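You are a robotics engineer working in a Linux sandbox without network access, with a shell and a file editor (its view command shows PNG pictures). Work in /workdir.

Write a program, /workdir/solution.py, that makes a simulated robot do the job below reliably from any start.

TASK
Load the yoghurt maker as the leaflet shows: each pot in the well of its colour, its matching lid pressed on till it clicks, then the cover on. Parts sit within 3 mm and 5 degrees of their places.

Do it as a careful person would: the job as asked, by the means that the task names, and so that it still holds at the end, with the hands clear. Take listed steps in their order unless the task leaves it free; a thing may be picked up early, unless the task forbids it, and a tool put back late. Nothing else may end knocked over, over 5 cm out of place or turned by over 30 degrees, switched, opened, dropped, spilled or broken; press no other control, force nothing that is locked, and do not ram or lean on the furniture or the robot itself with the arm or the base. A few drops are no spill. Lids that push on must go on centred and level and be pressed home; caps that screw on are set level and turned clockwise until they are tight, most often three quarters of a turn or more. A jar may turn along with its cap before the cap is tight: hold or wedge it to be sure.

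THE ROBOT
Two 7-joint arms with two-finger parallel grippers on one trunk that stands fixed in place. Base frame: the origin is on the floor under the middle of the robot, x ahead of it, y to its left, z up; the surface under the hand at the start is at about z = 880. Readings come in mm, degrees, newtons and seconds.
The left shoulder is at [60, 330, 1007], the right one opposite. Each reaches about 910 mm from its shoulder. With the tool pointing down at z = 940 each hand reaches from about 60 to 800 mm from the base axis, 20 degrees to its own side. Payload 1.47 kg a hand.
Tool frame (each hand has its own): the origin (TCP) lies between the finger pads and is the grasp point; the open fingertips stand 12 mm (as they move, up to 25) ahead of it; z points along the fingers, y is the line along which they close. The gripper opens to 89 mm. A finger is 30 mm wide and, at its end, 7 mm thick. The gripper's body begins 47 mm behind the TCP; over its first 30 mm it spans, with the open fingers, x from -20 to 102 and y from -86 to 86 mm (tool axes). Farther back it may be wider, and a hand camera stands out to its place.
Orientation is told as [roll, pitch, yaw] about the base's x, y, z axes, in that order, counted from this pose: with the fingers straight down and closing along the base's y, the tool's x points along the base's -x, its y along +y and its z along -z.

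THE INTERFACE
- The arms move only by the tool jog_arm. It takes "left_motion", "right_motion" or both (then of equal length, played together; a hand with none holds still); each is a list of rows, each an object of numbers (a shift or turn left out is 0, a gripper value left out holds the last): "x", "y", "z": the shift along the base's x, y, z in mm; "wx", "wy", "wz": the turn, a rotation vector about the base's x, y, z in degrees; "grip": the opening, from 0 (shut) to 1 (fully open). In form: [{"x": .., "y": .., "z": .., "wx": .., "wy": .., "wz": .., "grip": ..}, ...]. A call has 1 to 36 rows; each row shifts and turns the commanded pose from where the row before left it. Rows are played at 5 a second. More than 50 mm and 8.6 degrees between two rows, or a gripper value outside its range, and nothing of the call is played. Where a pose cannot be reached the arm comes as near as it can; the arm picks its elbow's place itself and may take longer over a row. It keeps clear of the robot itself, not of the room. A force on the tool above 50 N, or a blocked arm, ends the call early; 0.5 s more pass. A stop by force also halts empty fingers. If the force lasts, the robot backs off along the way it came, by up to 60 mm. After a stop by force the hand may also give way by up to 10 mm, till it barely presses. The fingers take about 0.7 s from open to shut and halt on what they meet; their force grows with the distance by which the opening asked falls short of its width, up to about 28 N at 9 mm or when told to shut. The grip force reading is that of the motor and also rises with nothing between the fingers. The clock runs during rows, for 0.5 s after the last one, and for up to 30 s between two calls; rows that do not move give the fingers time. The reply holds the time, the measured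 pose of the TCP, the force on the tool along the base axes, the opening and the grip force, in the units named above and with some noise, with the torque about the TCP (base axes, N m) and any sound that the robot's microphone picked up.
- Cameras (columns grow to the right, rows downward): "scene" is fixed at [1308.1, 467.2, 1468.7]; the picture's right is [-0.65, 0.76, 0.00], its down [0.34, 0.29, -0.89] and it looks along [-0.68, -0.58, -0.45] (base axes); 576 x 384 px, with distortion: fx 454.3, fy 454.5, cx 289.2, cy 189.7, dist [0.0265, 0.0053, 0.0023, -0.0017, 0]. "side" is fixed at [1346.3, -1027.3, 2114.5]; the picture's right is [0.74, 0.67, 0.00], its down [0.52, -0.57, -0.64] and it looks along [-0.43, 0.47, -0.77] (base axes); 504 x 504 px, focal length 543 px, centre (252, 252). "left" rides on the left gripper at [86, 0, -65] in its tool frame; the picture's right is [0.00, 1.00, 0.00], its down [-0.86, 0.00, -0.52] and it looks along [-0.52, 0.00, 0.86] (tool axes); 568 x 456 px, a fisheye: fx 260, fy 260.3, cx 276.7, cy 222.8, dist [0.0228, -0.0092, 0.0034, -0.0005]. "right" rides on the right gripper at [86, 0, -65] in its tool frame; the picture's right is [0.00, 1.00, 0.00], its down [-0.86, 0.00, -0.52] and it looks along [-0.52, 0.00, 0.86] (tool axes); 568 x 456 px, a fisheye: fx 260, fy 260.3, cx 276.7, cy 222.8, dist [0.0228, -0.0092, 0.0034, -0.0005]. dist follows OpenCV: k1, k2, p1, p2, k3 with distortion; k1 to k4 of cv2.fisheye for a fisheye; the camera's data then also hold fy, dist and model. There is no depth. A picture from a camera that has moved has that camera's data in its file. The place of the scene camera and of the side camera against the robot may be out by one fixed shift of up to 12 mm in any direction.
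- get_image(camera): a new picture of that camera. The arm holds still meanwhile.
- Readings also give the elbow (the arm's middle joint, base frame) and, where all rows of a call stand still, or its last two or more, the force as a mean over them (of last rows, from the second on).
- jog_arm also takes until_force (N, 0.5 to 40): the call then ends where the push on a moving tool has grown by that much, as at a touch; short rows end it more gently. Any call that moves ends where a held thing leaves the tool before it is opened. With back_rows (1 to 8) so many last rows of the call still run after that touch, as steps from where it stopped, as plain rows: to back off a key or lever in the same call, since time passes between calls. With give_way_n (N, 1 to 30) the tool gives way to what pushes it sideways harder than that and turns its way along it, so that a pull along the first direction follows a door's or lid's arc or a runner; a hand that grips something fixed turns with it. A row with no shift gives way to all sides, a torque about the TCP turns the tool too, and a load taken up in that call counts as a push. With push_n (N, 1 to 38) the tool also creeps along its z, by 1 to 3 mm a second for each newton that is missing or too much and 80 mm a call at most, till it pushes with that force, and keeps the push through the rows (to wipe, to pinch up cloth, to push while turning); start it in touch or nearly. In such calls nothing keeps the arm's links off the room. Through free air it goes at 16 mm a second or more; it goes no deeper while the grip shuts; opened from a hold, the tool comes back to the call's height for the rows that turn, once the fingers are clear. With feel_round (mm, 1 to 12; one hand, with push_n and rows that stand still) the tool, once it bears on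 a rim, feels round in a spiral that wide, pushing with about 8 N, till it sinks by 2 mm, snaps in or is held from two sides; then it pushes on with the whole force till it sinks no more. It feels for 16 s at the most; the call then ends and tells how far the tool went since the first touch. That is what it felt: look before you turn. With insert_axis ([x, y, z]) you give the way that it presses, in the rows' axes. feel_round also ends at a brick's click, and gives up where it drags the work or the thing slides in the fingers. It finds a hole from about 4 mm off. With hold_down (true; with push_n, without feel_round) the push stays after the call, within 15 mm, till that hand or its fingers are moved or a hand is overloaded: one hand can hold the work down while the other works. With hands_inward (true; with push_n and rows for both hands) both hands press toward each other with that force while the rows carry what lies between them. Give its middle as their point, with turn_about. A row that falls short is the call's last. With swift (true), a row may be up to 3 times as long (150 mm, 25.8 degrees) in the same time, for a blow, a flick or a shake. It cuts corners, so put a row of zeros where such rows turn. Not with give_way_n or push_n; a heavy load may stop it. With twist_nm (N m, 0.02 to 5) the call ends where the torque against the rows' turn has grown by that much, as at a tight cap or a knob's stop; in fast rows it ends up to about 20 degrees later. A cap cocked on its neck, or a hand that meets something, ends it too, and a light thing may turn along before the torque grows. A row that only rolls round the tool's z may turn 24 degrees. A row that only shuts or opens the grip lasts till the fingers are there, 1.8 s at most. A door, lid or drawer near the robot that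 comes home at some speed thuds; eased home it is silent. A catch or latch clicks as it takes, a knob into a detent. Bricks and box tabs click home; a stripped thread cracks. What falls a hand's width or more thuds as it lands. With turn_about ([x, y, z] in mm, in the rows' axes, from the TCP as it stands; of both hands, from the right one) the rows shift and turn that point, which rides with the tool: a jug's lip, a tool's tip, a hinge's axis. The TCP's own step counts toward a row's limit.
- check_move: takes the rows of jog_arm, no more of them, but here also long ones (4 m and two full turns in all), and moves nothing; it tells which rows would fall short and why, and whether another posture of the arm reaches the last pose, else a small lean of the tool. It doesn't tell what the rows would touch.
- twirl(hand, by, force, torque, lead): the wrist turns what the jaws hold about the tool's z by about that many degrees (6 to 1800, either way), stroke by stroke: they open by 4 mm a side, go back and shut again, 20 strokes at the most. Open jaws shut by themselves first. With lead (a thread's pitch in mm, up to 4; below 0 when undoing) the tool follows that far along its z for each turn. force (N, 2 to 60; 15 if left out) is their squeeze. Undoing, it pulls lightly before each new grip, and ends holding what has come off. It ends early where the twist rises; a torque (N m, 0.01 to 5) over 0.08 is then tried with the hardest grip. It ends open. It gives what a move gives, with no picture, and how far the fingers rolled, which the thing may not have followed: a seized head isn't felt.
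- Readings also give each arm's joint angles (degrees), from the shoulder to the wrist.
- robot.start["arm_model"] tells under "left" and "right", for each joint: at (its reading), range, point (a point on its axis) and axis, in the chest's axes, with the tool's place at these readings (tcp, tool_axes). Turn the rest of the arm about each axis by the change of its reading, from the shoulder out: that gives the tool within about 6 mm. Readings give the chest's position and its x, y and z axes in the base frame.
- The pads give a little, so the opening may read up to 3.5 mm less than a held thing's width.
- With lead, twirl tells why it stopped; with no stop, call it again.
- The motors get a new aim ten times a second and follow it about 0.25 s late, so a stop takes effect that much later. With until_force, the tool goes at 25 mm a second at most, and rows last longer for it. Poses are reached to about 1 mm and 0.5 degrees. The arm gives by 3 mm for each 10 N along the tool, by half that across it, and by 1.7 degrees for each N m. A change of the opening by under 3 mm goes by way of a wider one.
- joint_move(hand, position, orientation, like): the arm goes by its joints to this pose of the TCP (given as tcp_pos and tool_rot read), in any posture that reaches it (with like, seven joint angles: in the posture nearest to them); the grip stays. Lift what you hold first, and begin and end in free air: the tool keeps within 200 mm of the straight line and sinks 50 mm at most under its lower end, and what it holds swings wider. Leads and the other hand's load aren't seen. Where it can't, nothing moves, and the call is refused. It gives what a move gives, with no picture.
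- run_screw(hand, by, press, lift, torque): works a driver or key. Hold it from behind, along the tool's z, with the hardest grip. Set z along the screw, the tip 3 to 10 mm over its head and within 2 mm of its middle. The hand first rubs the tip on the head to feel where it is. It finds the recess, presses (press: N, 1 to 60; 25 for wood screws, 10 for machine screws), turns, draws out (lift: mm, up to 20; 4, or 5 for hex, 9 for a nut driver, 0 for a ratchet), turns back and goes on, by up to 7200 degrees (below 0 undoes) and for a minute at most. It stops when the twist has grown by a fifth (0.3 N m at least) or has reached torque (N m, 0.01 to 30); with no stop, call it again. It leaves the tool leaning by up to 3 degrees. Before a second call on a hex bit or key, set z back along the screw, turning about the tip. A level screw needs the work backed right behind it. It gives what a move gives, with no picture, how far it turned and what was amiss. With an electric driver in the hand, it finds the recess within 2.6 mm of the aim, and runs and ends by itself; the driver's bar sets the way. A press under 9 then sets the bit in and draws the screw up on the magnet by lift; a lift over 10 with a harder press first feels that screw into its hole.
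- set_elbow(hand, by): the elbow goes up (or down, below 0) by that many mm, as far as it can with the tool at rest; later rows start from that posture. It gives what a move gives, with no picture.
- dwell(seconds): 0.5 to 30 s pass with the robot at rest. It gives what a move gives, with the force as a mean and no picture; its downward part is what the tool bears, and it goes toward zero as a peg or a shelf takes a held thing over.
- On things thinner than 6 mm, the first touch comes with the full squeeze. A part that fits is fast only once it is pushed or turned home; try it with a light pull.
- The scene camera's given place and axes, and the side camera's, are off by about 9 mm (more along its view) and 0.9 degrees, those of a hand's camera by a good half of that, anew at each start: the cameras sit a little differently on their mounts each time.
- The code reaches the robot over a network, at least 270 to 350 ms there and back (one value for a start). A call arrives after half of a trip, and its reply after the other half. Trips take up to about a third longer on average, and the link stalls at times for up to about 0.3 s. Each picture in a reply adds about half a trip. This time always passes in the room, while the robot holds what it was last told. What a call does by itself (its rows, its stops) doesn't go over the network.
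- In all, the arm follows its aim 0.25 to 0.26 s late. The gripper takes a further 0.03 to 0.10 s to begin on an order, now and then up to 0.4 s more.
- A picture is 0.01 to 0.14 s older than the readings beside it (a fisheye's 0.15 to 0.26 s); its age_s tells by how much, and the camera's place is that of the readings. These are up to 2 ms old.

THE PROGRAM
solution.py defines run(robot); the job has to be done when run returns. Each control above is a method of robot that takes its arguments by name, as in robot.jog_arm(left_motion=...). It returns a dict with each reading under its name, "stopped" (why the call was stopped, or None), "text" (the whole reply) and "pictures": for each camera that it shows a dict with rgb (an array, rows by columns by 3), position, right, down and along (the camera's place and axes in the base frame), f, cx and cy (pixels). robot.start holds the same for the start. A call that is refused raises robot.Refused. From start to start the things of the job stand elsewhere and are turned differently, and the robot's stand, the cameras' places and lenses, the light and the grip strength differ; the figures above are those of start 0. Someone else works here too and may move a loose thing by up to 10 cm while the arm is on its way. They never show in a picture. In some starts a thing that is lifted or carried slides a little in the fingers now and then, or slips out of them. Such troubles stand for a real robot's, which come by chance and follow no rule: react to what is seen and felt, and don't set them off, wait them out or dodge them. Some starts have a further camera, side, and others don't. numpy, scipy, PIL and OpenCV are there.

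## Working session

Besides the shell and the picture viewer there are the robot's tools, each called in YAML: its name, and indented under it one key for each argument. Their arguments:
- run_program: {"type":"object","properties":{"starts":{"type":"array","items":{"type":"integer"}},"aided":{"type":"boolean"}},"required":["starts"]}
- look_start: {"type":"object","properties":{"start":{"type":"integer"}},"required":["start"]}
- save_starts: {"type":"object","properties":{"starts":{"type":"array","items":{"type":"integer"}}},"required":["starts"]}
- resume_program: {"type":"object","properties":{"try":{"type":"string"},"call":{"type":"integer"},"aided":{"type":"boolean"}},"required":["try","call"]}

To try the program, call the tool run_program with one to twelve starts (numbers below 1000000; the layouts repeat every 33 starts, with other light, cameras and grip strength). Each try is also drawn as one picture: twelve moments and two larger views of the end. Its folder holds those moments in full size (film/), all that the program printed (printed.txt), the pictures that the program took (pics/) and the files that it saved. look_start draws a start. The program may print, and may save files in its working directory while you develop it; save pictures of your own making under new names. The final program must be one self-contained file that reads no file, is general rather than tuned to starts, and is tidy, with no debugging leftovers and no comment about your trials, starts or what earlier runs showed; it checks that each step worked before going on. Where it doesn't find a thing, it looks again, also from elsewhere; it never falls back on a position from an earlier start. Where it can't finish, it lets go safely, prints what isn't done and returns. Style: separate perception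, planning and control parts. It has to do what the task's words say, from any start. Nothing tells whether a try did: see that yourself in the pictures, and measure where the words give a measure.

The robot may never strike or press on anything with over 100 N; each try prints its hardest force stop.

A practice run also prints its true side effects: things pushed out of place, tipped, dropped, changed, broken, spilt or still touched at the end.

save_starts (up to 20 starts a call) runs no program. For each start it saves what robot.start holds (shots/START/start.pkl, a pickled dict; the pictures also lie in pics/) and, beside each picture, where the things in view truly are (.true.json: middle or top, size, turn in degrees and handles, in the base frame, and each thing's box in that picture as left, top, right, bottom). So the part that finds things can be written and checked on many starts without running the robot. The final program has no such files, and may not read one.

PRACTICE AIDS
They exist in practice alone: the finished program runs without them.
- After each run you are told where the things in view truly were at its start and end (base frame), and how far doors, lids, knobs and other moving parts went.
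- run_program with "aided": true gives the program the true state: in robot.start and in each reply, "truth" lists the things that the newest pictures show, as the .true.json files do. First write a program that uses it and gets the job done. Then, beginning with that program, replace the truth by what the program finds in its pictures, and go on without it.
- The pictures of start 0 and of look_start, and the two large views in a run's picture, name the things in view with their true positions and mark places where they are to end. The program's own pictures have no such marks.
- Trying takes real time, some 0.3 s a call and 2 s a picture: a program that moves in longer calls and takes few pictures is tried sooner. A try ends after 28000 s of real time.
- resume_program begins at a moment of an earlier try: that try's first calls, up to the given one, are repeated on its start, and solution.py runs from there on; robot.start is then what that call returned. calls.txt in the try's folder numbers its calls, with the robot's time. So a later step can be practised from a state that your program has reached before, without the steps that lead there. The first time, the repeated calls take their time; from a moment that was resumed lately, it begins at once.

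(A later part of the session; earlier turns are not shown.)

```bash
cd /workdir && cat src/p2_things.py
```

```text
def well_colours(views, maker):
    """Each colour's well, as an offset in the maker's frame; None if the rings do not tell."""
    ring = (RING_RADIUS + WELL_RADIUS) / 2 * heading(np.arange(0.0, 360.0, 10.0)) + UP * DECK_HEIGHT
    seen = [np.concatenate([view.colours_at(maker.apply(ring + well), UP) for view in views]) for well in WELL_OFFSETS]
    mismatch = np.array([[colour_mismatch(samples, colour) for samples in seen] for colour in COLOURS])
    rows, cols = linear_sum_assignment(mismatch)
    if mismatch[rows, cols].max() > WORST_COLOUR:
        return None
    return {COLOURS[row]: WELL_OFFSETS[col] for row, col in zip(rows, cols)}


# ---- pots, lids and the cover

@dataclass(frozen=True, eq=False)
class Kind:
    """A sort of part. Heights count from its foot."""
    name: str
    bulk: tuple        # (radius, height) of the cylinders that it fills, the widest first, the tallest last
    grip_width: float
    tip_height: float  # where the fingertips end when it is gripped
    seat: float        # the foot's height over the bench when it is in place
    entry: float       # how far above its seat its way gets narrow
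    perches: tuple     # the heights over the bench at which it may come to rest if it falls on the maker
    steepest: float    # the most that it may be tilted after a fall and still be set right
    good_fit: float    # this share of its outline shows at a true fit only
    outline: Outline
    paint: Outline     # where its colour shows

    @property
    def radius(self):
        return self.bulk[0][0]

    @property
    def height(self):
        return self.bulk[-1][1]


POT = Kind(name="pot", bulk=((28.2, 72.0),), grip_width=56.0, tip_height=34.0,
           seat=WELL_FLOOR_HEIGHT, entry=20.0,
           perches=(WELL_FLOOR_HEIGHT, 34.0, DECK_HEIGHT), steepest=90.0, good_fit=0.8,
           outline=round_outline((67.0, 22.5, ALL), (52.0, 28.2, NEAR), (30.0, 28.2, NEAR)),
           paint=round_outline(*[(z, 28.2, NEAR) for z in (35.0, 39.0, 43.0, 47.0)]))
LID = Kind(name="lid", bulk=((29.1, 16.3),), grip_width=58.0, tip_height=3.0,
           seat=WELL_FLOOR_HEIGHT + LID_SEAT, entry=11.0,
           perches=(DECK_HEIGHT, 88.0, 98.0), steepest=45.0, good_fit=0.8,
           outline=round_outline((16.3, 27.5, ALL), (0.0, 29.1, NEAR)),
           paint=round_outline((16.3, 20.0, ALL), (5.0, 29.1, NEAR), (10.0, 29.1, NEAR)))
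COVER = Kind(name="cover", bulk=((105.5, 70.5), (17.0, 94.4)), grip_width=34.0, tip_height=74.0,
             seat=DECK_HEIGHT, entry=57.0,
             perches=(DECK_HEIGHT, 72.0, 101.0), steepest=30.0, good_fit=0.65,
             outline=round_outline((67.0, 105.5, FAR), (0.0, 105.5, NEAR), (0.0, 102.3, FAR),
                                   (94.4, 15.0, ALL), (70.5, 15.8, NEAR)),
             paint=round_outline((94.4, 8.0, ALL)))


def tipped(pose, dx, dy, dz, about_x, about_y, pivot):
    """A pose shifted, and tipped about its own x and y round a point at some height on its axis."""
    rot = tilt_to(pose.rot @ turn([about_x, about_y, 0.0])[:, 2])
    return Pose(pose.pos + [dx, dy, dz] + pivot * (pose.axis - rot[:, 2]), rot)


def fit_part(kind, views, guess, blockers=(), height_spread=4.0, tilt_spread=5.0, windows=(5, 3, 2, 1.5)):
    """A part's pose near a guess, and the fit's quality."""
    def model(v):
        pose = tipped(guess, *v, 0.7 * kind.height)
        return [(view, pose) for view in views]
    spread = (6.0, 6.0, height_spread, tilt_spread, tilt_spread)
    values, quality = fit_outline(kind.outline, model, spread, windows, blockers)
    return model(values)[0][1], quality


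def fit_resting(kind, views, guess, blockers, bench):
    """A fit in several views; a part that nearly stands flat on the bench or the board is taken to do so."""
    pose, quality = fit_part(kind, views, guess, blockers)
    level = bench + BOARD_THICKNESS * (pose.pos[2] > bench + BOARD_THICKNESS / 2)
    if tilt_of(pose.axis) > 5.5 or pose.pos[2] > level + 5.0:
        return pose, quality
    flat = Pose(pose.at_height(level).pos)
    return fit_part(kind, views, flat, blockers, height_spread=0.001, tilt_spread=0.001, windows=(3, 2, 1.5))


def best_fit(kind, views, guesses, blockers=(), **spreads):
    """The best fit from guesses in order of likelihood; after the first few, a good fit ends the search."""
    def merit(fit):
        return fit[1] - 0.3 * np.linalg.norm(fit[0].axis - guesses[0].axis)

    fits = []
    for guess in guesses:
        fits.append(fit_part(kind, views, guess, blockers, **spreads))
        if len(fits) >= 7 and max(fits, key=merit)[1] > kind.good_fit:
            break
    return max(fits, key=merit)


def search_parts(kind, views, box, levels, count):
    """The places where an outline shows best, standing on one of the levels."""
    maps = (EdgeMap(view, widened(box, kind.radius + 50), levels[0] + 0.7 * kind.height) for view in views)
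    grid = Grid(box, 3.0)
    scores = match_all(maps, kind.outline.thinned(60), grid, levels)
    found = []
    for score, x, y in peaks(scores.max(0), grid, count, 20):
        level = scores[:, np.searchsorted(grid.y, y), np.searchsorted(grid.x, x)].argmax()
        found.append((score, Pose(np.array([x, y, levels[level]]))))
    return found


def attitudes(kind):
    """Poses at all tilts up to the steepest, the closer the wider the part, with the foot's edge on the level 0."""
    step = 80.0 / np.sqrt(kind.radius)
    for tilt in np.arange(0.0, kind.steepest + 2.0, step):
        sway = np.sin(np.radians(tilt))
        for way in np.linspace(0.0, 360.0, max(round(360.0 * sway / step), 1), endpoint=False):
            yield Pose(UP * kind.radius * sway, turn(tilt * heading(way)))


def search_askew(part, views, box, levels):
    """The poses in which a part shows best within a small box, resting on one of the levels."""
    kind, grid, found = part.kind, Grid(box, 4.0), []
    wide = widened(box, kind.radius + kind.height + 30.0)
    maps = [EdgeMap(view, wide, levels[0] + 0.7 * kind.height, 2.5, part.colour) for view in views]
    for attitude in attitudes(kind):
        for z, score in zip(levels, match_all(maps, kind.outline.thinned(40).posed(attitude), grid, levels)):
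            found += [(peak, attitude.shifted([x, y, z])) for peak, x, y in peaks(score, grid, 4, 20)]
    return found


def nearest_views(views, box, z, count):
    """The views that show most of a box from nearby."""
    points = Grid(box, 20.0).points(z).reshape(-1, 3)
    return sorted(views, key=lambda v: -(v.shows(points) / ((v.camera.pos - points) ** 2).sum(-1)).sum())[:count]


def colour_of(kind, views, pose, blockers=()):
    """Samples of the colour of a part at this pose."""
    points, normals = pose.apply(kind.paint.points), kind.paint.normals @ pose.rot.T
    return np.concatenate([view.colours_at(points, normals, blockers, kind.paint.arcs) for view in views])


def bare_bench(views, bench):
    """Points of the hand-over area, and how far the plain bench reaches round each."""
    grid = Grid(widened(HANDOVER_AREA, 80), 2.0)
    points, slopes = grid.points(bench), []
    for view in views:
        flat = np.log(cv2.GaussianBlur(view.sample(view.smooth, view.project(points)), (0, 0), 1.5) + 20)
        slope = np.linalg.norm(np.dstack(gradients(flat)), axis=-1)
        slopes.append(np.ma.masked_array(slope, ~view.shows(points)))
    patches, _ = ndimage.label(np.ma.median(np.ma.stack(slopes), axis=0).filled(1.0) < 0.075)
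    bare = patches == np.bincount(patches[patches > 0], minlength=2)[1:].argmax() + 1
    inner = np.s_[40:-40:5, 40:-40:5]
    return points[inner].reshape(-1, 3), grid.step * ndimage.distance_transform_edt(bare)[inner].ravel()


@dataclass(eq=False)
class Part:
    kind: Kind
    colour: str = ""
    pose: Pose = None       # None while it is missing
    lost_at: Pose = None    # where it went missing
    clicked: bool = False
    placed: bool = False

    def __str__(self):
        return f"{self.colour} {self.kind.name}".strip()

    def lose(self, near):
        self.pose, self.lost_at = None, near

    def columns(self):
        tilt, columns = np.radians(tilt_of(self.pose.axis)), []
        for radius, height in self.kind.bulk:
            x, y, z = self.pose.apply(UP * height / 2)
            up = height / 2 * abs(np.cos(tilt)) + radius * np.sin(tilt)
            out = min(radius + height / 2 * np.sin(tilt), np.hypot(radius, height / 2))
            columns.append(Column(x, y, out, z - up, z + up))
        return columns


@dataclass
class Candidate:
    """Something in the pictures that may be a missing part."""
    pose: Pose
    quality: float
    evidence: float
    colours: np.ndarray

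    def merit_as(self, part):
        """0 if it cannot be that part. Far from where the part went missing, only a sure fit will do."""
        remoteness = level_distance(part.lost_at.pos, self.pose.pos) / 180.0 if part.lost_at else 0.0
        if self.quality < (SURE_FIT if remoteness > 1.0 else FAIR_FIT):
            return 0.0
        likeness = max(WORST_COLOUR - colour_mismatch(self.colours, part.colour), 0.0)
        return likeness * self.evidence / max(remoteness, 1.0)


def is_at(pose, goal):
    return np.linalg.norm(pose.pos - goal.pos) < 3.0 and tilt_of(pose.axis) < 3.0


class Scene:
    """What is known of the maker and the parts."""

    def __init__(self, maker, wells):
        self.maker, self.wells = maker, wells
        self.cover = Part(COVER)
        self.parts = [Part(kind, colour) for kind in (POT, LID) for colour in COLOURS] + [self.cover]
        self.spots = self.bare_reach = None

    @property
    def bench(self):
        return float(self.maker.pos[2])

    def goal(self, part):
        return Pose(self.maker.apply(self.wells.get(part.colour, 0.0) + UP * part.kind.seat))

    def part_columns(self, without=()):
        return [column for part in self.parts if part.pose and part not in without for column in part.columns()]

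    def columns(self, without=()):
        maker = Column(*self.maker.pos[:2], MAKER_RADIUS + 2.0, self.bench, self.bench + RIM_HEIGHT)
        return [maker] + self.part_columns(without)

    def missing(self, kind=None):
        return [part for part in self.parts if part.pose is None and kind in (None, part.kind)]

    def set_maker(self, maker):
        self.maker = maker
        for part in self.parts:
            if part.placed:
                part.pose = self.goal(part)

    def track_maker(self, views):
        """Refit the maker near its last place; False if it does not show there. The cover is clear."""
        maker, quality = fit_maker(views, self.maker, self.part_columns(without=[self.cover]))
        if quality > FAIR_FIT:
            self.set_maker(maker.at_height(self.bench))
        return quality > FAIR_FIT

    def find_maker(self, views):
        """Track the maker, or else search for it and take the turn nearest to its last one."""
        if self.track_maker(views):
            return True
        found = search_maker(views, box_round(self.maker.pos, 150), self.bench)
        if found is None:
            return False
        spin = (bearing(found.rot[:, 0]) - bearing(self.maker.rot[:, 0]) + 30.0) % 60.0 - 30.0
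        self.set_maker(moved_on_bench(self.maker, *(found.pos - self.maker.pos)[:2], spin))
        return self.track_maker(views)

    def find_parts(self, views):
        """Find the loose parts: where they last were, or else anywhere. Pots come first, for they hide lids."""
        for kind in (POT, LID, COVER):
            for part in self.parts:
                if part.kind is kind and part.pose and not part.placed:
                    self._confirm(part, views)
            if self.missing(kind):
                self._assign(self.missing(kind), self._on_bench(kind, views))
        self.spots, self.bare_reach = bare_bench(views, self.bench)

    def find_strays(self, views):
        """Search for missing parts that lie askew or on the maker. One that sits right in its place stays there."""
        for part in self.missing():
            self._assign([part], self._fallen(part, views))
            if part.pose and part.kind is LID:
                part.placed = part.clicked and level_distance(part.pose.pos, self.goal(part).pos) < 10.0
            elif part.pose:
                part.placed = is_at(part.pose, self.goal(part))

    def _confirm(self, part, views):
        """Refit a part where it last was; if it is not there, it goes missing."""
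        blockers = self.columns(without=[part] + self.under(part))
        part.pose, quality = fit_resting(part.kind, views, part.pose, blockers, self.bench)
        mismatch = colour_mismatch(colour_of(part.kind, views, part.pose, blockers), part.colour)
        if quality < FAIR_FIT or mismatch > WORST_COLOUR:
            part.lose(part.pose)

    def _on_bench(self, kind, views):
        """Candidates of a kind that stand on the bench or the board."""
        columns, found = self.columns(), []
        for score, guess in search_parts(kind, views, WORK_AREA, [self.bench, self.bench + BOARD_THICKNESS], 24):
            free = all(level_distance(guess.pos, (c.x, c.y)) > 0.75 * (c.radius + kind.radius) for c in columns)
            if free and score > 0.12 and len(found) < len(self.missing(kind)) + 3:
                pose, quality = fit_resting(kind, views, guess, columns, self.bench)
                if quality > FAIR_FIT:
                    found.append(Candidate(pose, quality, score * quality, colour_of(kind, views, pose, columns)))
        return found

    def _fallen(self, part, views):
        """Candidates for a part that may lie askew, or on the maker."""
        kind, blockers, guesses, found = part.kind, self.columns(without=self.under(part)), [], []
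        places = [(box, [BOARD_THICKNESS / 2]) for box in tiles(WORK_AREA, 220.0)]
        places += [(box, kind.perches) for box in tiles(box_round(self.maker.pos, 140), 140.0)]
        for box, levels in places:
            near = nearest_views(views, box, self.bench + levels[0], 7)
            guesses += search_askew(part, near, box, self.bench + np.array(levels))
        for _, guess in sorted(guesses, key=lambda guess: -guess[0])[:1500]:
            middle = guess.apply(UP * kind.height / 2)
            if len(found) >= 80 or any(column.contains(middle) for column in blockers):
                continue
            near = nearest_views(views, box_round(middle, 20), middle[2], 10)
            samples = colour_of(kind, near, guess, blockers)
            if len(samples) > 150 and np.median(colour_misses(samples[None], part.colour)) < 1.6:
                pose, quality = fit_part(kind, near, guess, blockers, height_spread=8.0, tilt_spread=10.0)
                found.append(Candidate(pose, quality, quality, colour_of(kind, near, pose, blockers)))
        return [candidate for candidate in found if candidate.quality > FAIR_FIT + 0.05]

    @staticmethod
    def _assign(parts, candidates):
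        merit = np.array([[candidate.merit_as(part) for candidate in candidates] for part in parts])
        for row, col in zip(*linear_sum_assignment(merit, maximize=True)):
            if merit[row, col] > 0.0:
                parts[row].pose = candidates[col].pose

    def sight(self, part, view, expected):
        """The part's pose, if it shows near where it is expected; one view cannot tell its height anew."""
        blockers = self.columns(without=[part] + self.under(part))
        guesses = [expected] + [expected.shifted(5.0 * way) for way in heading(np.arange(0.0, 360.0, 60.0))]
        tilt_spread = 0.1 + 0.15 * tilt_of(expected.axis)
        pose, quality = best_fit(part.kind, [view], guesses, blockers, height_spread=0.3, tilt_spread=tilt_spread)
        mismatch = colour_mismatch(colour_of(part.kind, [view], pose, blockers), part.colour)
        least = WEAK_FIT if level_distance(pose.pos, expected.pos) < 3.0 else FAIR_FIT
        return pose if quality > least and mismatch < WORST_COLOUR else None

    def under(self, part):
        """The parts that this one comes to sit on or round."""
        if part.kind is COVER:
            return [other for other in self.parts if other.placed]
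        return [other for other in self.parts if other.placed and other.colour == part.colour]


def sight_in_hand(kind, view, expected):
    """A held part's pose, allowing for a slide or a swing between the pads."""
    ahead, hinge, _ = view.tool.rot.T
    slips = sorted(product(np.arange(-9.0, kind.height - kind.tip_height, 3.0), (0, 4, -4), (0, 8, -8, 16, -16)),
                   key=lambda slip: abs(slip[0]) + 3.0 * abs(slip[1]) + 1.5 * abs(slip[2]))
    guesses = [tipped(expected, *(ahead * aside - expected.axis * down), *(hinge @ expected.rot * swing)[:2],
                      kind.tip_height + 8.0) for down, aside, swing in slips]
    pose, quality = best_fit(kind, [view], guesses, tilt_spread=1.5, windows=(7, 4, 2, 1.5))
    return pose if quality > FAIR_FIT else None
```

```bash
cd /workdir && cat src/p5_job.py && cat dev/t20.py && cat dev/ed.py
```

```text
# ======================================================================================
# The job
# ======================================================================================

class GiveUp(Exception):
    """The job cannot be finished."""


class Job:
    PARKING = (295.0, -18.0, 1170.0, 40.0)  # distance from the shoulder, inward angle, height, swing
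    STATIONS = ((470.0, -8.0), (500.0, 12.0), (550.0, 30.0), (400.0, 38.0))  # distance, inward angle
    TOURS = ((1140.0, 30.0), (1100.0, 65.0), (1150.0, 100.0))  # height, swing
    CLOSE_LOOKS = {"right": (540.0, ((180, 30, 0), (210, 110, 20), (210, 110, -20), (180, 200, 0))),
                   "left": (570.0, ((220, 30, 0), (220, 100, 0)))}  # farthest distance; height, swing, lean
    MOST_TRIES = 20  # moves for one step of the leaflet

    def __init__(self, robot):
        self.arms = {name: Arm(robot, name) for name in ("left", "right")}
        self.scene = self.planner = None

    def run(self):
        self.get_bearings()
        for parts in self.planner.steps():
            self.do_step(parts)

    def wind_up(self):
        """Get both hands empty and clear, and tell what is not done."""
        for arm in self.arms.values():
            with suppress(Trouble):
                if arm.hold:
                    arm.put_down(self.scene.bench)
                self.park(arm)
        undone = [str(part) for part in self.scene.parts if not part.placed] if self.scene else ["every part"]
        print(f"Not in place: {', '.join(undone)}." if undone else "The yoghurt maker is loaded and covered.")

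    # ---- keeping the arms out of each other's way

    def park(self, arm):
        parking = arm.shoulder.station(*self.PARKING)
        if arm.aim.is_near(parking, 10.0, 5.0):
            return
        if self.planner:
            arm.travel(parking, self.planner.room(), gap=FULL_OPENING)
        else:
            arm.move(parking, gap=FULL_OPENING)

    def use(self, hand):
        """The arm of this name, with the other one parked."""
        for arm in self.arms.values():
            if arm.name != hand:
                self.park(arm)
        return self.arms[hand]

    # ---- looking round

    def tour(self, hand, height, swing):
        """Pictures of one side of the bench from above."""
        arm = self.use(hand)
        self.park(arm)
        views = [arm.look()]
        for distance, inward in self.STATIONS:
            arm.move(arm.shoulder.station(distance, inward, height, swing))
            views.append(arm.look())
        return views

    def circle_maker(self, hand, maker):
        """Pictures of the maker with the hand turned and leant in several ways."""
        arm, (distance, stances), views = self.use(hand), self.CLOSE_LOOKS[hand], []
        over = arm.shoulder.drawn_in(maker.pos, distance)
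        for height, swing, lean in stances:
            pose = arm.shoulder.tool_at(over + UP * height, swing, (0.0, lean))
            arm.move(pose.shifted((DECK_HEIGHT - height) * pose.axis * [1, 1, 0]))
            views.append(arm.look())
        return views

    def calibrate_on_maker(self, tour):
        """Find the maker and how both hand cameras are mounted; the scene and the views, or None."""
        left, right = self.arms["left"], self.arms["right"]
        right_views = self.tour("right", *tour)
        maker = search_maker(right_views, MAKER_AREA, BENCH_GUESS)
        if maker is None:
            return None
        close = self.circle_maker("right", maker)
        right.mount, maker, quality = calibrate(close + right_views, maker, (15.0, 15.0, 3.0, 3.0))
        wells = well_colours([view.mounted(right.mount) for view in close], maker)
        if quality < SURE_FIT or wells is None:
            return None
        left_views = self.tour("left", *tour) + self.circle_maker("left", maker)
        left.mount, _, quality = calibrate(left_views[-4:], maker, (0.01,) * 4)
        if quality < SURE_FIT:
            return None
        return Scene(maker, wells), [View(view.picture, view.gap, arm.mount)
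                                     for arm, views in ((right, right_views), (left, left_views)) for view in views]

    def get_bearings(self):
        """Find the maker, the cameras' mounts and the parts."""
        for arm in self.arms.values():
            arm.unwind()
        found = next(filter(None, map(self.calibrate_on_maker, self.TOURS)), None)
        if found is None:
            raise GiveUp("the yoghurt maker was not found")
        self.scene, views = found
        self.planner = Planner(self.scene, {name: arm.shoulder for name, arm in self.arms.items()})
        self.scene.find_parts(views)

    def survey(self):
        """Find the maker and the loose parts anew, looking from elsewhere while any is missing."""
        views = []
        for tour in self.TOURS:
            views += self.tour("left", *tour) + self.tour("right", *tour)
            if self.scene.find_maker(views):
                self.scene.find_parts(views)
                if not self.scene.missing():
                    return
        self.scene.find_strays(views)

    # ---- moving the parts

    def do_step(self, parts):
        """Bring the parts of one step of the leaflet to their places."""
        in_doubt, stuck = bool(self.scene.missing()), 0
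        for _ in range(self.MOST_TRIES):
            if in_doubt:
                self.survey()
            left_to_do = [part for part in parts if not part.placed]
            if not left_to_do:
                return
            choice = self.planner.next_move(left_to_do)
            stuck = 0 if choice else stuck + 1
            if stuck > 2:
                raise GiveUp(f"the {left_to_do[0]} is lost or cannot be gripped where it is")
            in_doubt = not (choice and self.attempt(*choice))
        raise GiveUp("too many moves went wrong")

    def attempt(self, part, move):
        """Make one move, which ends with the hand empty; False if it went wrong."""
        arm, origin = self.arms[move.hand], part.pose
        try:
            self.use(move.hand)
            if self.pick(arm, part, move):
                self.check_hold(arm, part)
                if move.spot:
                    self.set_down(arm, part, move.spot)
                else:
                    self.place(arm, part)
                self.planner.failed_yaws[part].clear()
            return True
        except Trouble as trouble:
            print(f"{part}: {trouble}; looking again")
        self.planner.failed_yaws[part].append(move.stance.yaw)
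        if arm.hold:
            self.put_back(arm, part, origin)
        part.lose(arm.pose)
        return False

    def pick(self, arm, part, move):
        """Grip and lift a part; False if a last look shows that it needs a new plan."""
        kind, hold, stance, expected = part.kind, move.hold, move.stance, part.pose
        arm.travel(stance.hover(hold, expected), self.planner.room(), gap=kind.grip_width + FINGER_PLAY)
        part.pose = self.scene.sight(part, arm.look(), expected)
        if part.pose is None:
            raise Trouble("it is not where it was")
        if level_distance(part.pose.pos, expected.pos) > 5.0:
            return False
        way_in = [stance.tool(hold, part.pose, height) for height in (kind.height - kind.tip_height + 3.0, 0.0)]
        gripped = arm.glide(way_in, 5.0) and arm.grip(hold)
        arm.move(stance.hover(hold, part.pose), step=arm.LIFT_STEP)
        if not gripped:
            raise Trouble("the fingers did not get round it")
        return True

    def check_hold(self, arm, part):
        """See how the part sits in the hand now."""
        view = arm.look()
        seen = sight_in_hand(part.kind, view, arm.hold.part_in(view.tool))
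        if seen is None:
            raise Trouble("it does not show in the hand")
        arm.hold = Hold.seen(part.kind, seen, view.tool)
        part.pose = arm.load
        return view

    def hover_over(self, arm, part, goal):
        """Carry the held part over a goal, which may move with the maker, allowing for a slide on the way."""
        for _ in range(4):
            room, expected = self.planner.room(without=[part]), goal()
            stance = best_stance(arm.shoulder, arm.hold, expected, room)
            if stance.cost == np.inf:
                raise Trouble("there is no room for the hand")
            arm.travel(stance.hover(arm.hold, expected), room)
            view = self.check_hold(arm, part)
            if level_distance(expected.pos, self.scene.maker.pos) < MAKER_RADIUS and not self.scene.track_maker([view]):
                raise Trouble("the maker is not where it was")
            if stance.hover(arm.hold, goal()).is_near(arm.pose, 7.0, 5.0):
                break
        return stance

    def put_back(self, arm, part, origin):
        """Stand the held part where it came from, or else where the hand is."""
        with suppress(Trouble):
            self.hover_over(arm, part, lambda: origin)
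        with suppress(Trouble):
            if arm.hold:
                arm.put_down(self.scene.bench)

    def let_go(self, arm, part, stance, goal):
        """Open, rise, and see where the part has come to stand."""
        arm.release()
        arm.move(arm.aim.raised(stance.rise), step=arm.LIFT_STEP)
        part.pose = self.scene.sight(part, arm.look(), goal)
        if part.pose is None:
            raise Trouble("it does not show where it was let go")

    def set_down(self, arm, part, spot):
        """Stand the held part on a free spot."""
        stance = self.hover_over(arm, part, lambda: spot)
        if arm.glide([stance.tool(arm.hold, spot, 5.0)], 5.0):
            arm.glide([stance.tool(arm.hold, spot, -8.0)], 4.0, arm.GENTLE_STEP)
        if arm.load.pos[2] > spot.pos[2] + BOARD_THICKNESS + 4.0:
            arm.move(stance.hover(arm.hold, spot), step=arm.LIFT_STEP)
            raise Trouble("it does not go down on the bench")
        self.let_go(arm, part, stance, spot)

    def place(self, arm, part):
        """Put the held part in its place, and check that it sits there."""
        for feel in (False, True, True):
            stance = self.hover_over(arm, part, lambda: self.scene.goal(part))
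            goal = self.scene.goal(part)
            if self.seat(arm, part, stance, goal, feel):
                break
            arm.move(arm.aim.at_height(stance.hover(arm.hold, goal).pos[2]), step=arm.LIFT_STEP)
        else:
            raise Trouble("it does not go down into its place")
        self.let_go(arm, part, stance, goal)
        if level_distance(part.pose.pos, goal.pos) > 3.5:
            raise Trouble("it sits off its place")
        part.pose, part.placed = goal, True

    def seat(self, arm, part, stance, goal, feel):
        """Lower the held part into its place; True when it is all the way down. A lid is pressed till it clicks."""
        def at(height):
            return stance.tool(arm.hold, goal, height)

        def short():
            return arm.load.pos[2] - goal.pos[2]

        entry, arm.clicked = part.kind.entry, False
        if arm.glide([at(entry + 9.0), at(entry + 2.0)], 5.0):
            arm.glide([at(-12.0)], 7.0, 3.0)
        if feel and 3.0 < short() < entry + 4.0 and not arm.clicked:
            arm.feel_in(10.0)
        if part.kind is not LID:
            return short() < (8.0 if part.kind is POT else 3.0)
        if arm.clicked or short() < 5.0:
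            for force in (14.0, 24.0):
                arm.glide([arm.aim.raised(-20.0)], force, arm.GENTLE_STEP)
                if arm.clicked:
                    break
        part.clicked = arm.clicked
        return part.clicked


def run(robot):
    job = Job(robot)
    try:
        job.run()
    except (GiveUp, Trouble) as reason:
        print(f"Stopped: {reason}.")
    finally:
        job.wind_up()
from lib import *
import time, replay as _rp
def scene_from_truth(T,M,missing):
    wells={}
    sc=S.Scene(M,wells)
    for p in sc.parts:
        t=T[_rp.tname(p)]
        if str(p)==missing: continue
        p.pose=S.Pose(np.array(t['centre'],float)-[0,0,p.kind.height/2-1.5]); p.placed=p.kind is not S.COVER and S.level_distance(p.pose.pos,M.pos)<80
    return sc
CASES=[('014_start59',95,161,'white pot'),('014_start61',165,228,'green pot'),('014_start63',80,143,'red pot'),('014_start60',430,495,'blue lid'),('014_start65',268,333,'white lid'),
       ('014_start58',62,126,'yellow pot'),('014_start58',340,405,'red lid'),('014_start58',515,580,'cover'),('014_start64',65,130,'yellow pot'),
 ('015_start73',200,265,'white pot'),('015_start69',386,447,'cover'),('015_start66',322,385,'red lid')]
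if __name__=='__main__':
  ims=[]
  for i in map(int,sys.argv[1:]):
    run,a,b,name=CASES[i]; V,T,M=runviews(run,a,b); sc=scene_from_truth(T,M,name); part=sc.missing()[0]; t=T[_rp.tname(part)]
    t0=time.time(); old=S.FAIR_FIT; S.FAIR_FIT=0; c=[(x.quality,x.pose,x.colours) for x in sc._fallen(part,V)]; S.FAIR_FIT=old
    print(run,name,len(V),'true',t['centre'],t['tilt'],f'{time.time()-t0:.0f}s')
    rows=[(q,np.linalg.norm(p.apply([0,0,part.kind.height/2])-t['centre']),S.tilt_of(p.axis),S.colour_mismatch(s,part.colour),k) for k,(q,p,s) in enumerate(c)]
    for r in sorted(rows,reverse=True)[:2]+sorted([r for r in rows if r[1]>5],reverse=True)[:2]: print('   q %.2f err %.1f tilt %.0f col %.1f rank %d'%r)
    print('   best false at',[c[r[4]][1].pos for r in sorted([r for r in rows if r[1]>5],reverse=True)[:1]],'first good rank',min([r[4] for r in rows if r[1]<5],default=None))
    if c: pickle.dump([(p.pos,p.rot) for q,p,s in sorted(c,key=lambda x:-x[0])][0],open(f'/tmp/stray{i}.pkl','wb'))
def sub(f,a,b):
    f='/workdir/src/'+f; s=open(f).read(); assert s.count(a)==1,(f,s.count(a),a); open(f,'w').write(s.replace(a,b))
def between(f,a,b,new):
    f='/workdir/src/'+f; s=open(f).read(); i=s.index(a); j=s.index(b,i); open(f,'w').write(s[:i]+new+s[j:])
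```

```bash
cd /workdir && cat src/p4_move.py && cat src/p3_plan.py
```

```text
# ======================================================================================
# Control
# ======================================================================================

class Trouble(Exception):
    """A step did not come out as planned; it is worth looking again and trying anew."""


class Arm:
    """One arm with its gripper and camera. aim is the pose that the arm was last told."""

    MOST_ROWS = 36
    FREE_STEP, CARRY_STEP, LIFT_STEP, GUARDED_STEP, GENTLE_STEP = 40.0, 28.0, 15.0, 5.0, 2.0  # mm a row

    def __init__(self, robot, name):
        self.robot, self.name, self.reading = robot, name, robot.start
        chest = Pose(np.array(robot.start["chest position"]), np.array(robot.start["chest axes"]).T)
        self.shoulder = Shoulder(chest.apply(robot.start["arm_model"][name]["point"][1]))
        self.mount, self.reading_error = np.zeros(6), np.zeros(3)
        self.aim = self.pose
        self.hold = None
        self.clicked = False

    def read(self, what):
        return np.array(self.reading[f"{self.name}_{what}"], float)

    @property
    def pose(self):
        rot = Rotation.from_euler("xyz", self.read("tool_rot"), degrees=True).as_matrix()
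        return Pose(self.read("tcp_pos") - self.reading_error, rot @ FINGERS_DOWN)

    @property
    def gap(self):
        return float(self.read("finger_gap"))

    @property
    def load(self):
        """The pose of the held part."""
        return self.hold.part_in(self.pose)

    def call(self, control, **arguments):
        try:
            return control(**arguments)
        except self.robot.Refused as refusal:
            raise Trouble(f"the robot refused a call ({refusal})") from refusal

    def look(self):
        """Take a picture; its camera's place also brings the readings into line with the pictures."""
        view = View(self.call(self.robot.get_image, camera=self.name)["pictures"][self.name], self.gap, self.mount)
        error = 0.5 * (self.pose.pos - view.tool.pos)
        self.reading_error, self.aim = self.reading_error + error, self.aim.shifted(-error)
        return view

    def jog(self, rows, **options):
        self.reading = self.call(self.robot.jog_arm, **{f"{self.name}_motion": rows}, **options)
        self.clicked |= "snap" in str(self.reading.get("heard"))
        if self.hold and (self.gap < 0.6 * self.hold.kind.grip_width or self.read("gripper_force") < 7.0):
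            self.aim, self.hold = self.pose, None
            raise Trouble("it slipped out of the fingers")

    def raise_elbow(self):
        """An elbow that has drifted aside would drive the first joint into its stop on a long move.

        So would raising it from far round the back; that waits till the hand is nearer.
        """
        _, forward, aside = self.read("joint angles")[:3]
        if abs(aside) > 20.0 and (forward > 0.0 or abs(aside) < 65.0):
            self.reading = self.call(self.robot.set_elbow, hand=self.name, by=200.0)
            self.aim = self.pose

    def move(self, *targets, step=FREE_STEP, gap=None, **options):
        """Go through the targets on straight lines; False if the arm was stopped or fell short."""
        if level_distance(self.aim.pos, targets[-1].pos) > 80.0:
            self.raise_elbow()
        path = [self.aim]
        for target in targets:
            path += self.shoulder.route(path[-1], target, step)
        path.append(path[-1])
        grip = {} if gap is None else {"grip": min(gap / FULL_OPENING, 1.0)}
        for first in range(0, len(path) - 1, self.MOST_ROWS):
            poses = path[first:first + self.MOST_ROWS + 1]
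            shifts = [np.r_[b.pos - a.pos, turn_vector(b.rot @ a.rot.T)].tolist() for a, b in zip(poses, poses[1:])]
            self.jog([dict(zip(("x", "y", "z", "wx", "wy", "wz"), shift), **grip) for shift in shifts], **options)
            if self.reading["stopped"] or not self.pose.is_near(poses[-1], 6.0, 3.0):
                self.aim = self.pose
                return False
            self.aim = poses[-1]
        return True

    def travel(self, target, room, gap=None):
        """Go to a pose over all that is in the way."""
        points = self.hold.points(True) if self.hold else gripper_points(FULL_OPENING, fingertip_lead(0.0))
        step = self.CARRY_STEP if self.hold else self.FREE_STEP
        for _ in range(2):
            first, *rest = transit(self.shoulder, self.aim, target, points, room, step)
            corners = [] if first.is_near(self.aim, 1.0, 1.0) else [first, first]
            corners += rest + ([] if rest[-1].is_near(target, 0.01, 1.0) else [rest[-1], target])
            if self.move(*corners, step=step, gap=gap):
                return
        raise Trouble(f"the {self.name} arm did not get where it was sent")

    def glide(self, targets, force, step=GUARDED_STEP):
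        """Go slowly to each target, making up for the miss at the one before; False on a touch."""
        for target in targets:
            if not self.move(target, step=step, until_force=force):
                return False
            self.aim = self.pose
        return True

    def feel_in(self, force):
        """Feel round for the opening that the held part has just missed, and push it in."""
        self.jog([{"z": 0.0}] * 2, push_n=force, feel_round=4.0, insert_axis=[0.0, 0.0, -1.0])
        self.aim = self.pose

    def grip(self, hold):
        """Shut the fingers; False if they do not end on a part of this kind."""
        self.jog([{"grip": 0.0}])
        if abs(self.gap - hold.kind.grip_width) > 4.0:
            self.jog([{"grip": (hold.kind.grip_width + FINGER_PLAY) / FULL_OPENING}])
            return False
        self.hold = hold
        return True

    def release(self):
        width, self.hold = self.hold.kind.grip_width, None
        self.jog([{"grip": (width + FINGER_PLAY) / FULL_OPENING}])

    def put_down(self, floor):
        """Lower the held part till it touches, let go, and come back up."""
        start = self.aim
        self.glide([start.raised(floor - 10.0 - self.load.pos[2])], 4.0, 3.0)
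        self.release()
        self.move(start, step=self.LIFT_STEP)

    def unwind(self):
        """Roll a wrist that stands near its far end stop back into its working range."""
        rows = int((self.read("joint angles")[6] - 90.0) / 8.0)
        if rows > 0:
            self.jog([{"wz": 8.0 * float(self.shoulder.side)}] * rows)
            self.aim = self.pose

# ======================================================================================
# Planning
# ======================================================================================

FINGER_PLAY = 11.0  # the fingers open this much wider than a part
HOVER = 12.0        # the fingertips stop this far over a part for a last look


def tool_rotation(yaw, lean=(0.0, 0.0)):
    """Fingers down, leant by a rotation vector in the hand's own level axes, then turned by yaw."""
    return turn(UP * yaw) @ turn([lean[0], lean[1], 0.0]) @ FINGERS_DOWN


def yaw_and_lean(rot):
    upright = rot @ FINGERS_DOWN
    tilt = tilt_to(upright[:, 2])
    spin = tilt.T @ upright
    return bearing(spin[:, 0]), (turn_vector(tilt) @ spin)[:2]


@dataclass
class Shoulder:
    """What one arm can reach. Swing is the wrist's roll, counted from its end stop."""
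    pos: np.ndarray

    SPAN, WRIST_BACK, WRIST_ASIDE = 648.8, 247.0, 76.0

    @property
    def side(self):
        return -np.sign(self.pos[1])

    def swing(self, pose):
        return (self.side * (bearing(pose.pos - self.pos) - yaw_and_lean(pose.rot)[0]) + 30.0) % 360.0 - 30.0

    def yaw_for(self, point, swing):
        return bearing(point - self.pos) - self.side * swing

    def tool_at(self, point, swing, lean=(0.0, 0.0)):
        point = np.asarray(point, float)
        return Pose(point, tool_rotation(self.yaw_for(point, swing), lean))

    def station(self, distance, inward, z, swing):
        """A pose at some level distance from the shoulder, at an angle toward the robot's middle."""
        return self.tool_at(self.pos + distance * heading(self.side * inward), swing).at_height(z)

    def slack(self, pos, axis):
        """How much farther the arm could stretch with the tool at these places, pointing these ways."""
        arm = pos - self.WRIST_BACK * axis - self.pos
        along = (arm * axis).sum(-1)
        aside = np.linalg.norm(arm - along[..., None] * axis, axis=-1)
        return self.SPAN - np.hypot(along, aside - self.WRIST_ASIDE)

    def drawn_in(self, point, distance):
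        """The point, brought to within a level distance of the shoulder."""
        offset = (point - self.pos) * [1, 1, 0]
        return point - offset * max(0.0, 1.0 - distance / np.linalg.norm(offset))

    def within_reach(self, pose):
        """The pose, drawn in if the arm would be nearly straight there."""
        lack = max(14.0 - self.slack(pose.pos, pose.axis), 0.0)
        return pose.shifted(-1.1 * lack * heading(bearing(pose.pos - self.pos)))

    def route(self, start, end, step, turn_step=8.0):
        """Poses along a straight line, turning the way round that avoids the wrist's end stop."""
        ends = [np.r_[pose.pos, self.yaw_for(pose.pos, self.swing(pose)), yaw_and_lean(pose.rot)[1]]
                for pose in (start, end)]
        change = ends[1] - ends[0]
        turning = abs(change[3]) + np.linalg.norm(change[4:])
        count = int(np.ceil(max(np.linalg.norm(change[:3]) / step, turning / turn_step, 1.0)))
        return [Pose(v[:3], tool_rotation(v[3], v[4:])) for v in np.linspace(*ends, count + 1)[1:]]


def gripper_points(gap, lead):
    """Points on the outside of the fingers, links, body and camera, in the tool frame."""
    fingers = [(x, side * (gap / 2 + share * (7.0 + 0.43 * back)), lead - back)
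               for back in (0, 7, 14, 22, 30, 38, 48, 60) for x in (-15, -7, 0, 7, 15)
               for side in (-1, 1) for share in (0.0, 1.0) if share or abs(x) == 15]
    links = [(x, y, -47) for x in (-20, 20) for y in (-86, -65, -40, 0, 40, 65, 86)]
    body = [(x, y, -77) for x in (-40, 40) for y in (-50, 0, 50)]
    camera = [(x, y, -47) for x in (50, 70, 87, 104) for y in (-20, 0, 20)]
    return np.array(fingers + links + body + camera, float)


def part_points(kind):
    """Points on the underside and the top edge of a part, in its own frame."""
    ring = heading(np.linspace(0.0, 360.0, int(kind.radius / 2), endpoint=False))
    return np.concatenate([kind.radius * ring, 0.6 * kind.radius * ring, kind.bulk[-1][0] * ring + UP * kind.height])


@dataclass
class Hold:
    """How the tool sits on a part, but for a turn about the part's axis."""
    kind: Kind
    tool: Pose

    PINCH = 6.0  # the part's axis crosses the pads this far behind the fingertips

    @classmethod
    def planned(cls, kind, pitch):
        """The hold with the tool pitched about the jaws' line, and the fingertips' lower corners at the tip height."""
        rot = tool_rotation(0.0, (0.0, pitch))
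        height = kind.tip_height - cls.PINCH * rot[2, 2] + 15.0 * abs(rot[0, 2])
        return cls(kind, Pose(UP * height - (fingertip_lead(kind.grip_width) - cls.PINCH) * rot[:, 2], rot))

    @classmethod
    def seen(cls, kind, part, tool):
        tool = part.inverse() * tool
        return cls(kind, spun(-yaw_and_lean(tool.rot)[0]) * tool)

    def tool_on(self, part, yaw):
        return part * spun(yaw) * self.tool

    def part_in(self, tool):
        part = tool * self.tool.inverse()
        return Pose(part.pos, tilt_to(part.axis))

    def points(self, loaded):
        """The open gripper, with the part if loaded, in the tool frame."""
        hand = gripper_points(self.kind.grip_width + FINGER_PLAY, fingertip_lead(self.kind.grip_width))
        return np.concatenate([hand, self.tool.inverse().apply(part_points(self.kind))]) if loaded else hand


@dataclass
class Room:
    """What is in the way. Beyond the fence, which runs round the job's things, nothing is known."""
    columns: list
    bench: float
    cruise: float
    fence: np.ndarray

    def gaps(self, points):
        """How far each point is beside each column, and above it."""
        x, y, radius, _, top = np.array([astuple(column) for column in self.columns]).T
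        return np.hypot(points[..., :1] - x, points[..., 1:2] - y) - radius, points[..., 2:] - top

    def clearance(self, points):
        beside, above = self.gaps(points)
        return np.maximum(beside, above).min((-1, -2))

    def lift_to_pass(self, points, margin=10.0, berth=12.0):
        """How far these points must rise to pass over all that is near."""
        beside, above = self.gaps(points)
        over_things = np.where(beside < berth, margin - above, -np.inf).max((-1, -2))
        return np.maximum(over_things, self.cruise - points[..., 2].min(-1))

    def trespass(self, points):
        """How far these points reach beyond the fence."""
        return (points[..., :2] @ self.fence[:, :2].T + self.fence[:, 2]).max((-1, -2))


def lifted(path, points, room):
    """A path, raised into an arch on which these points of the tool clear all things."""
    heights = np.array([pose.pos[2] for pose in path])
    needed = heights + room.lift_to_pass(np.array([pose.apply(points) for pose in path]))
    heights = np.maximum(heights, ndimage.maximum_filter1d(needed, 3))
    for first in range(len(path)):
        for last in range(first + 2, len(path)):
            span = slice(first, last + 1)
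            heights[span] = np.maximum(heights[span], np.linspace(heights[first], heights[last], last - first + 1))
    return [pose.at_height(z) for pose, z in zip(path, heights)]


def transit(shoulder, start, end, points, room, step):
    """Poses from over the start to over the end that are clear of all things and within the arm's reach."""
    line = [start] + shoulder.route(start, end, step)
    bent = [shoulder.within_reach(high).at_height(low.pos[2]) for low, high in zip(line, lifted(line, points, room))]
    return lifted(bent, points, room)


@dataclass
class Stance:
    """How the hand stands at a part: its yaw, and how far over the part it waits."""
    cost: float
    yaw: float
    rise: float

    def tool(self, hold, part, height):
        """The tool over its grip on the part: as nearly straight up as the fingers can slide off it."""
        jaws = (part * spun(self.yaw)).rot[:, 1]
        way_out = UP - jaws[2] * jaws
        return hold.tool_on(part, self.yaw).shifted(height * way_out / np.linalg.norm(way_out))

    def hover(self, hold, part):
        return self.tool(hold, part, self.rise)


def best_stance(shoulder, hold, part, room, barred=()):
    """The stance that leaves the gripper most room and reach; barred are yaws that have failed."""
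    swings = np.arange(25.0, 261.0, 3.0)
    yaws = shoulder.yaw_for(part.pos, swings)
    tools = [hold.tool_on(part, yaw) for yaw in yaws]
    places, frames = np.array([tool.pos for tool in tools]), np.array([tool.rot for tool in tools])
    hand, load = (np.array([tool.apply(points) for tool in tools]) for points in map(hold.points, (False, True)))
    rise = np.maximum(room.lift_to_pass(load), HOVER + hold.kind.height - hold.kind.tip_height)
    clearance, lowest = room.clearance(hand), hand[..., 2].min(-1)
    overlean = np.array([max(tilt_of(-tool.axis) - 32.0, 0.0) for tool in tools])
    slack = shoulder.slack(places + rise[:, None] * UP, frames[..., 2]) - overlean
    jaws_slope = np.abs(frames[:, 2, 1])
    flaws = [2.0 - clearance / 5.0, 2.0 - slack / 12.5, room.trespass(hand) / 45.0, overlean / 12.0, 5.0 * jaws_slope]
    cost = (np.maximum(flaws, 0) ** 2).sum(0) + np.maximum(40.0 - swings, 0) / 40.0 + swings / 400.0
    floor = np.clip(lowest.max() - 1.0, room.bench - 4.0, room.bench + 1.5)
    cost[(clearance < 1.0) | (slack < 3.0) | (lowest < floor) | (overlean > 20.0)] = np.inf
    for yaw in barred:
        cost += 1.5 * np.cos(np.radians(yaws - yaw)) ** 4
    best = int(np.argmin(cost))
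    return Stance(float(cost[best]), float(yaws[best]), float(rise[best]))


@dataclass
class Move:
    """A way for one arm to take a part to its place, or to a spot on the bench to be taken anew."""
    cost: float
    hand: str
    hold: Hold
    stance: Stance
    spot: Pose = None


def cheapest(moves):
    return min(moves, key=lambda move: move.cost)


class Planner:
    """Chooses the order of the parts, and the arm and the grasp for each."""

    EASY = 3.0  # a move that costs no more than this needs no second thought

    def __init__(self, scene, shoulders):
        self.scene, self.shoulders = scene, shoulders
        self.failed_yaws = {part: [] for part in scene.parts}
        self.fence_posts = np.array([shoulder.pos[:2] for shoulder in shoulders.values()])

    def steps(self):
        """The parts of each step of the leaflet; within a step, the far wells come first."""
        def reach(part):
            return level_distance(self.scene.goal(part).pos, self.shoulders["right"].pos)

        parts = sorted(self.scene.parts, key=reach, reverse=True)
        return [[part for part in parts if part.kind is kind and part.colour in group]
                for kind in (POT, LID) for group in LEAFLET_GROUPS] + [[self.scene.cover]]

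    def next_move(self, parts):
        """The first of the parts that can be gripped where it is, with its move; or None."""
        moves = ((part, self.choose(part)) for part in parts if part.pose)
        return next(((part, move) for part, move in moves if move.cost < np.inf), None)

    def room(self, without=()):
        """Travel is higher than any loose pot or lid, wherever someone may have put it."""
        scene, ring = self.scene, heading(np.arange(0.0, 360.0, 30.0))[:, :2]
        hull = ConvexHull(np.concatenate([self.fence_posts] + [(c.x, c.y) + c.radius * ring for c in scene.columns()]))
        self.fence_posts = hull.points[hull.vertices]
        loose = [part for part in scene.parts if part.pose and not part.placed and part not in without]
        tops = [part.columns()[0].top for part in loose if part.kind is not COVER]
        return Room(scene.columns(without), scene.bench, max(tops + [scene.bench + 35.0]) + 10.0, hull.equations)

    def free_spot(self, room):
        """The place in the hand-over area with most bare bench round it, or None."""
        beside, _ = room.gaps(self.scene.spots)
        space = np.minimum(np.minimum(self.scene.bare_reach + 30.0, beside.min(-1)), 110.0)
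        best = np.argmax(space - 0.02 * np.linalg.norm(self.scene.spots - self.scene.spots.mean(0), axis=1))
        return Pose(self.scene.spots[best].astype(float)) if space[best] > 65.0 else None

    def choose(self, part):
        """Straight to its place if that is easy, or else by way of a spot where either hand grips it well.

        A pot that has toppled may first be laid on that spot, pointing a way in which a hand can raise it.
        """
        kind, room, goal = part.kind, self.room(without=[part]), self.scene.goal(part)

        def best_move(start, end):
            barred, lean_cost = self.failed_yaws[part] if start is part.pose else (), 1.0 if end is goal else 0.3
            return cheapest(self._move(hand, kind, start, end, room, lean_cost, barred) for hand in self.shoulders)

        def by_way_of(*stops):
            first, *later = map(best_move, (part.pose, *stops), (*stops, goal))
            return replace(first, spot=stops[0], cost=first.cost + sum(move.cost + 1.0 for move in later))

        direct = best_move(part.pose, goal)
        spot = self.free_spot(room) if direct.cost > self.EASY and kind is not COVER else None
        if spot is None:
            return direct
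        ways = heading(np.arange(0.0, 360.0, 90.0)) if tilt_of(part.pose.axis) > 45.0 else []
        laid = [Pose(spot.pos + UP * kind.radius - way * kind.height / 2, tilt_to(way)) for way in ways]
        return cheapest([direct, by_way_of(spot)] + [by_way_of(pose, spot) for pose in laid])

    def _move(self, hand, kind, start, goal, room, lean_cost, barred):
        """The best move of one hand, which pitches no more against the part than room and reach call for."""
        shoulder, moves, tilt = self.shoulders[hand], [], tilt_of(goal.axis)
        for lean, pitch in sorted((abs(abs(pitch) - tilt), pitch) for pitch in np.arange(-88.0, 89.0, 4.0)):
            cost = lean_cost * (lean / 10.0) ** 2
            if lean > 32.5 + abs(tilt_of(start.axis) - tilt) / 7.0 or moves and cost > cheapest(moves).cost:
                break
            hold = Hold.planned(kind, pitch)
            stance = best_stance(shoulder, hold, start, room, barred)
            if stance.cost < np.inf:
                cost += best_stance(shoulder, hold, goal, room).cost
            moves.append(Move(cost + stance.cost, hand, hold, stance))
        return cheapest(moves)
```

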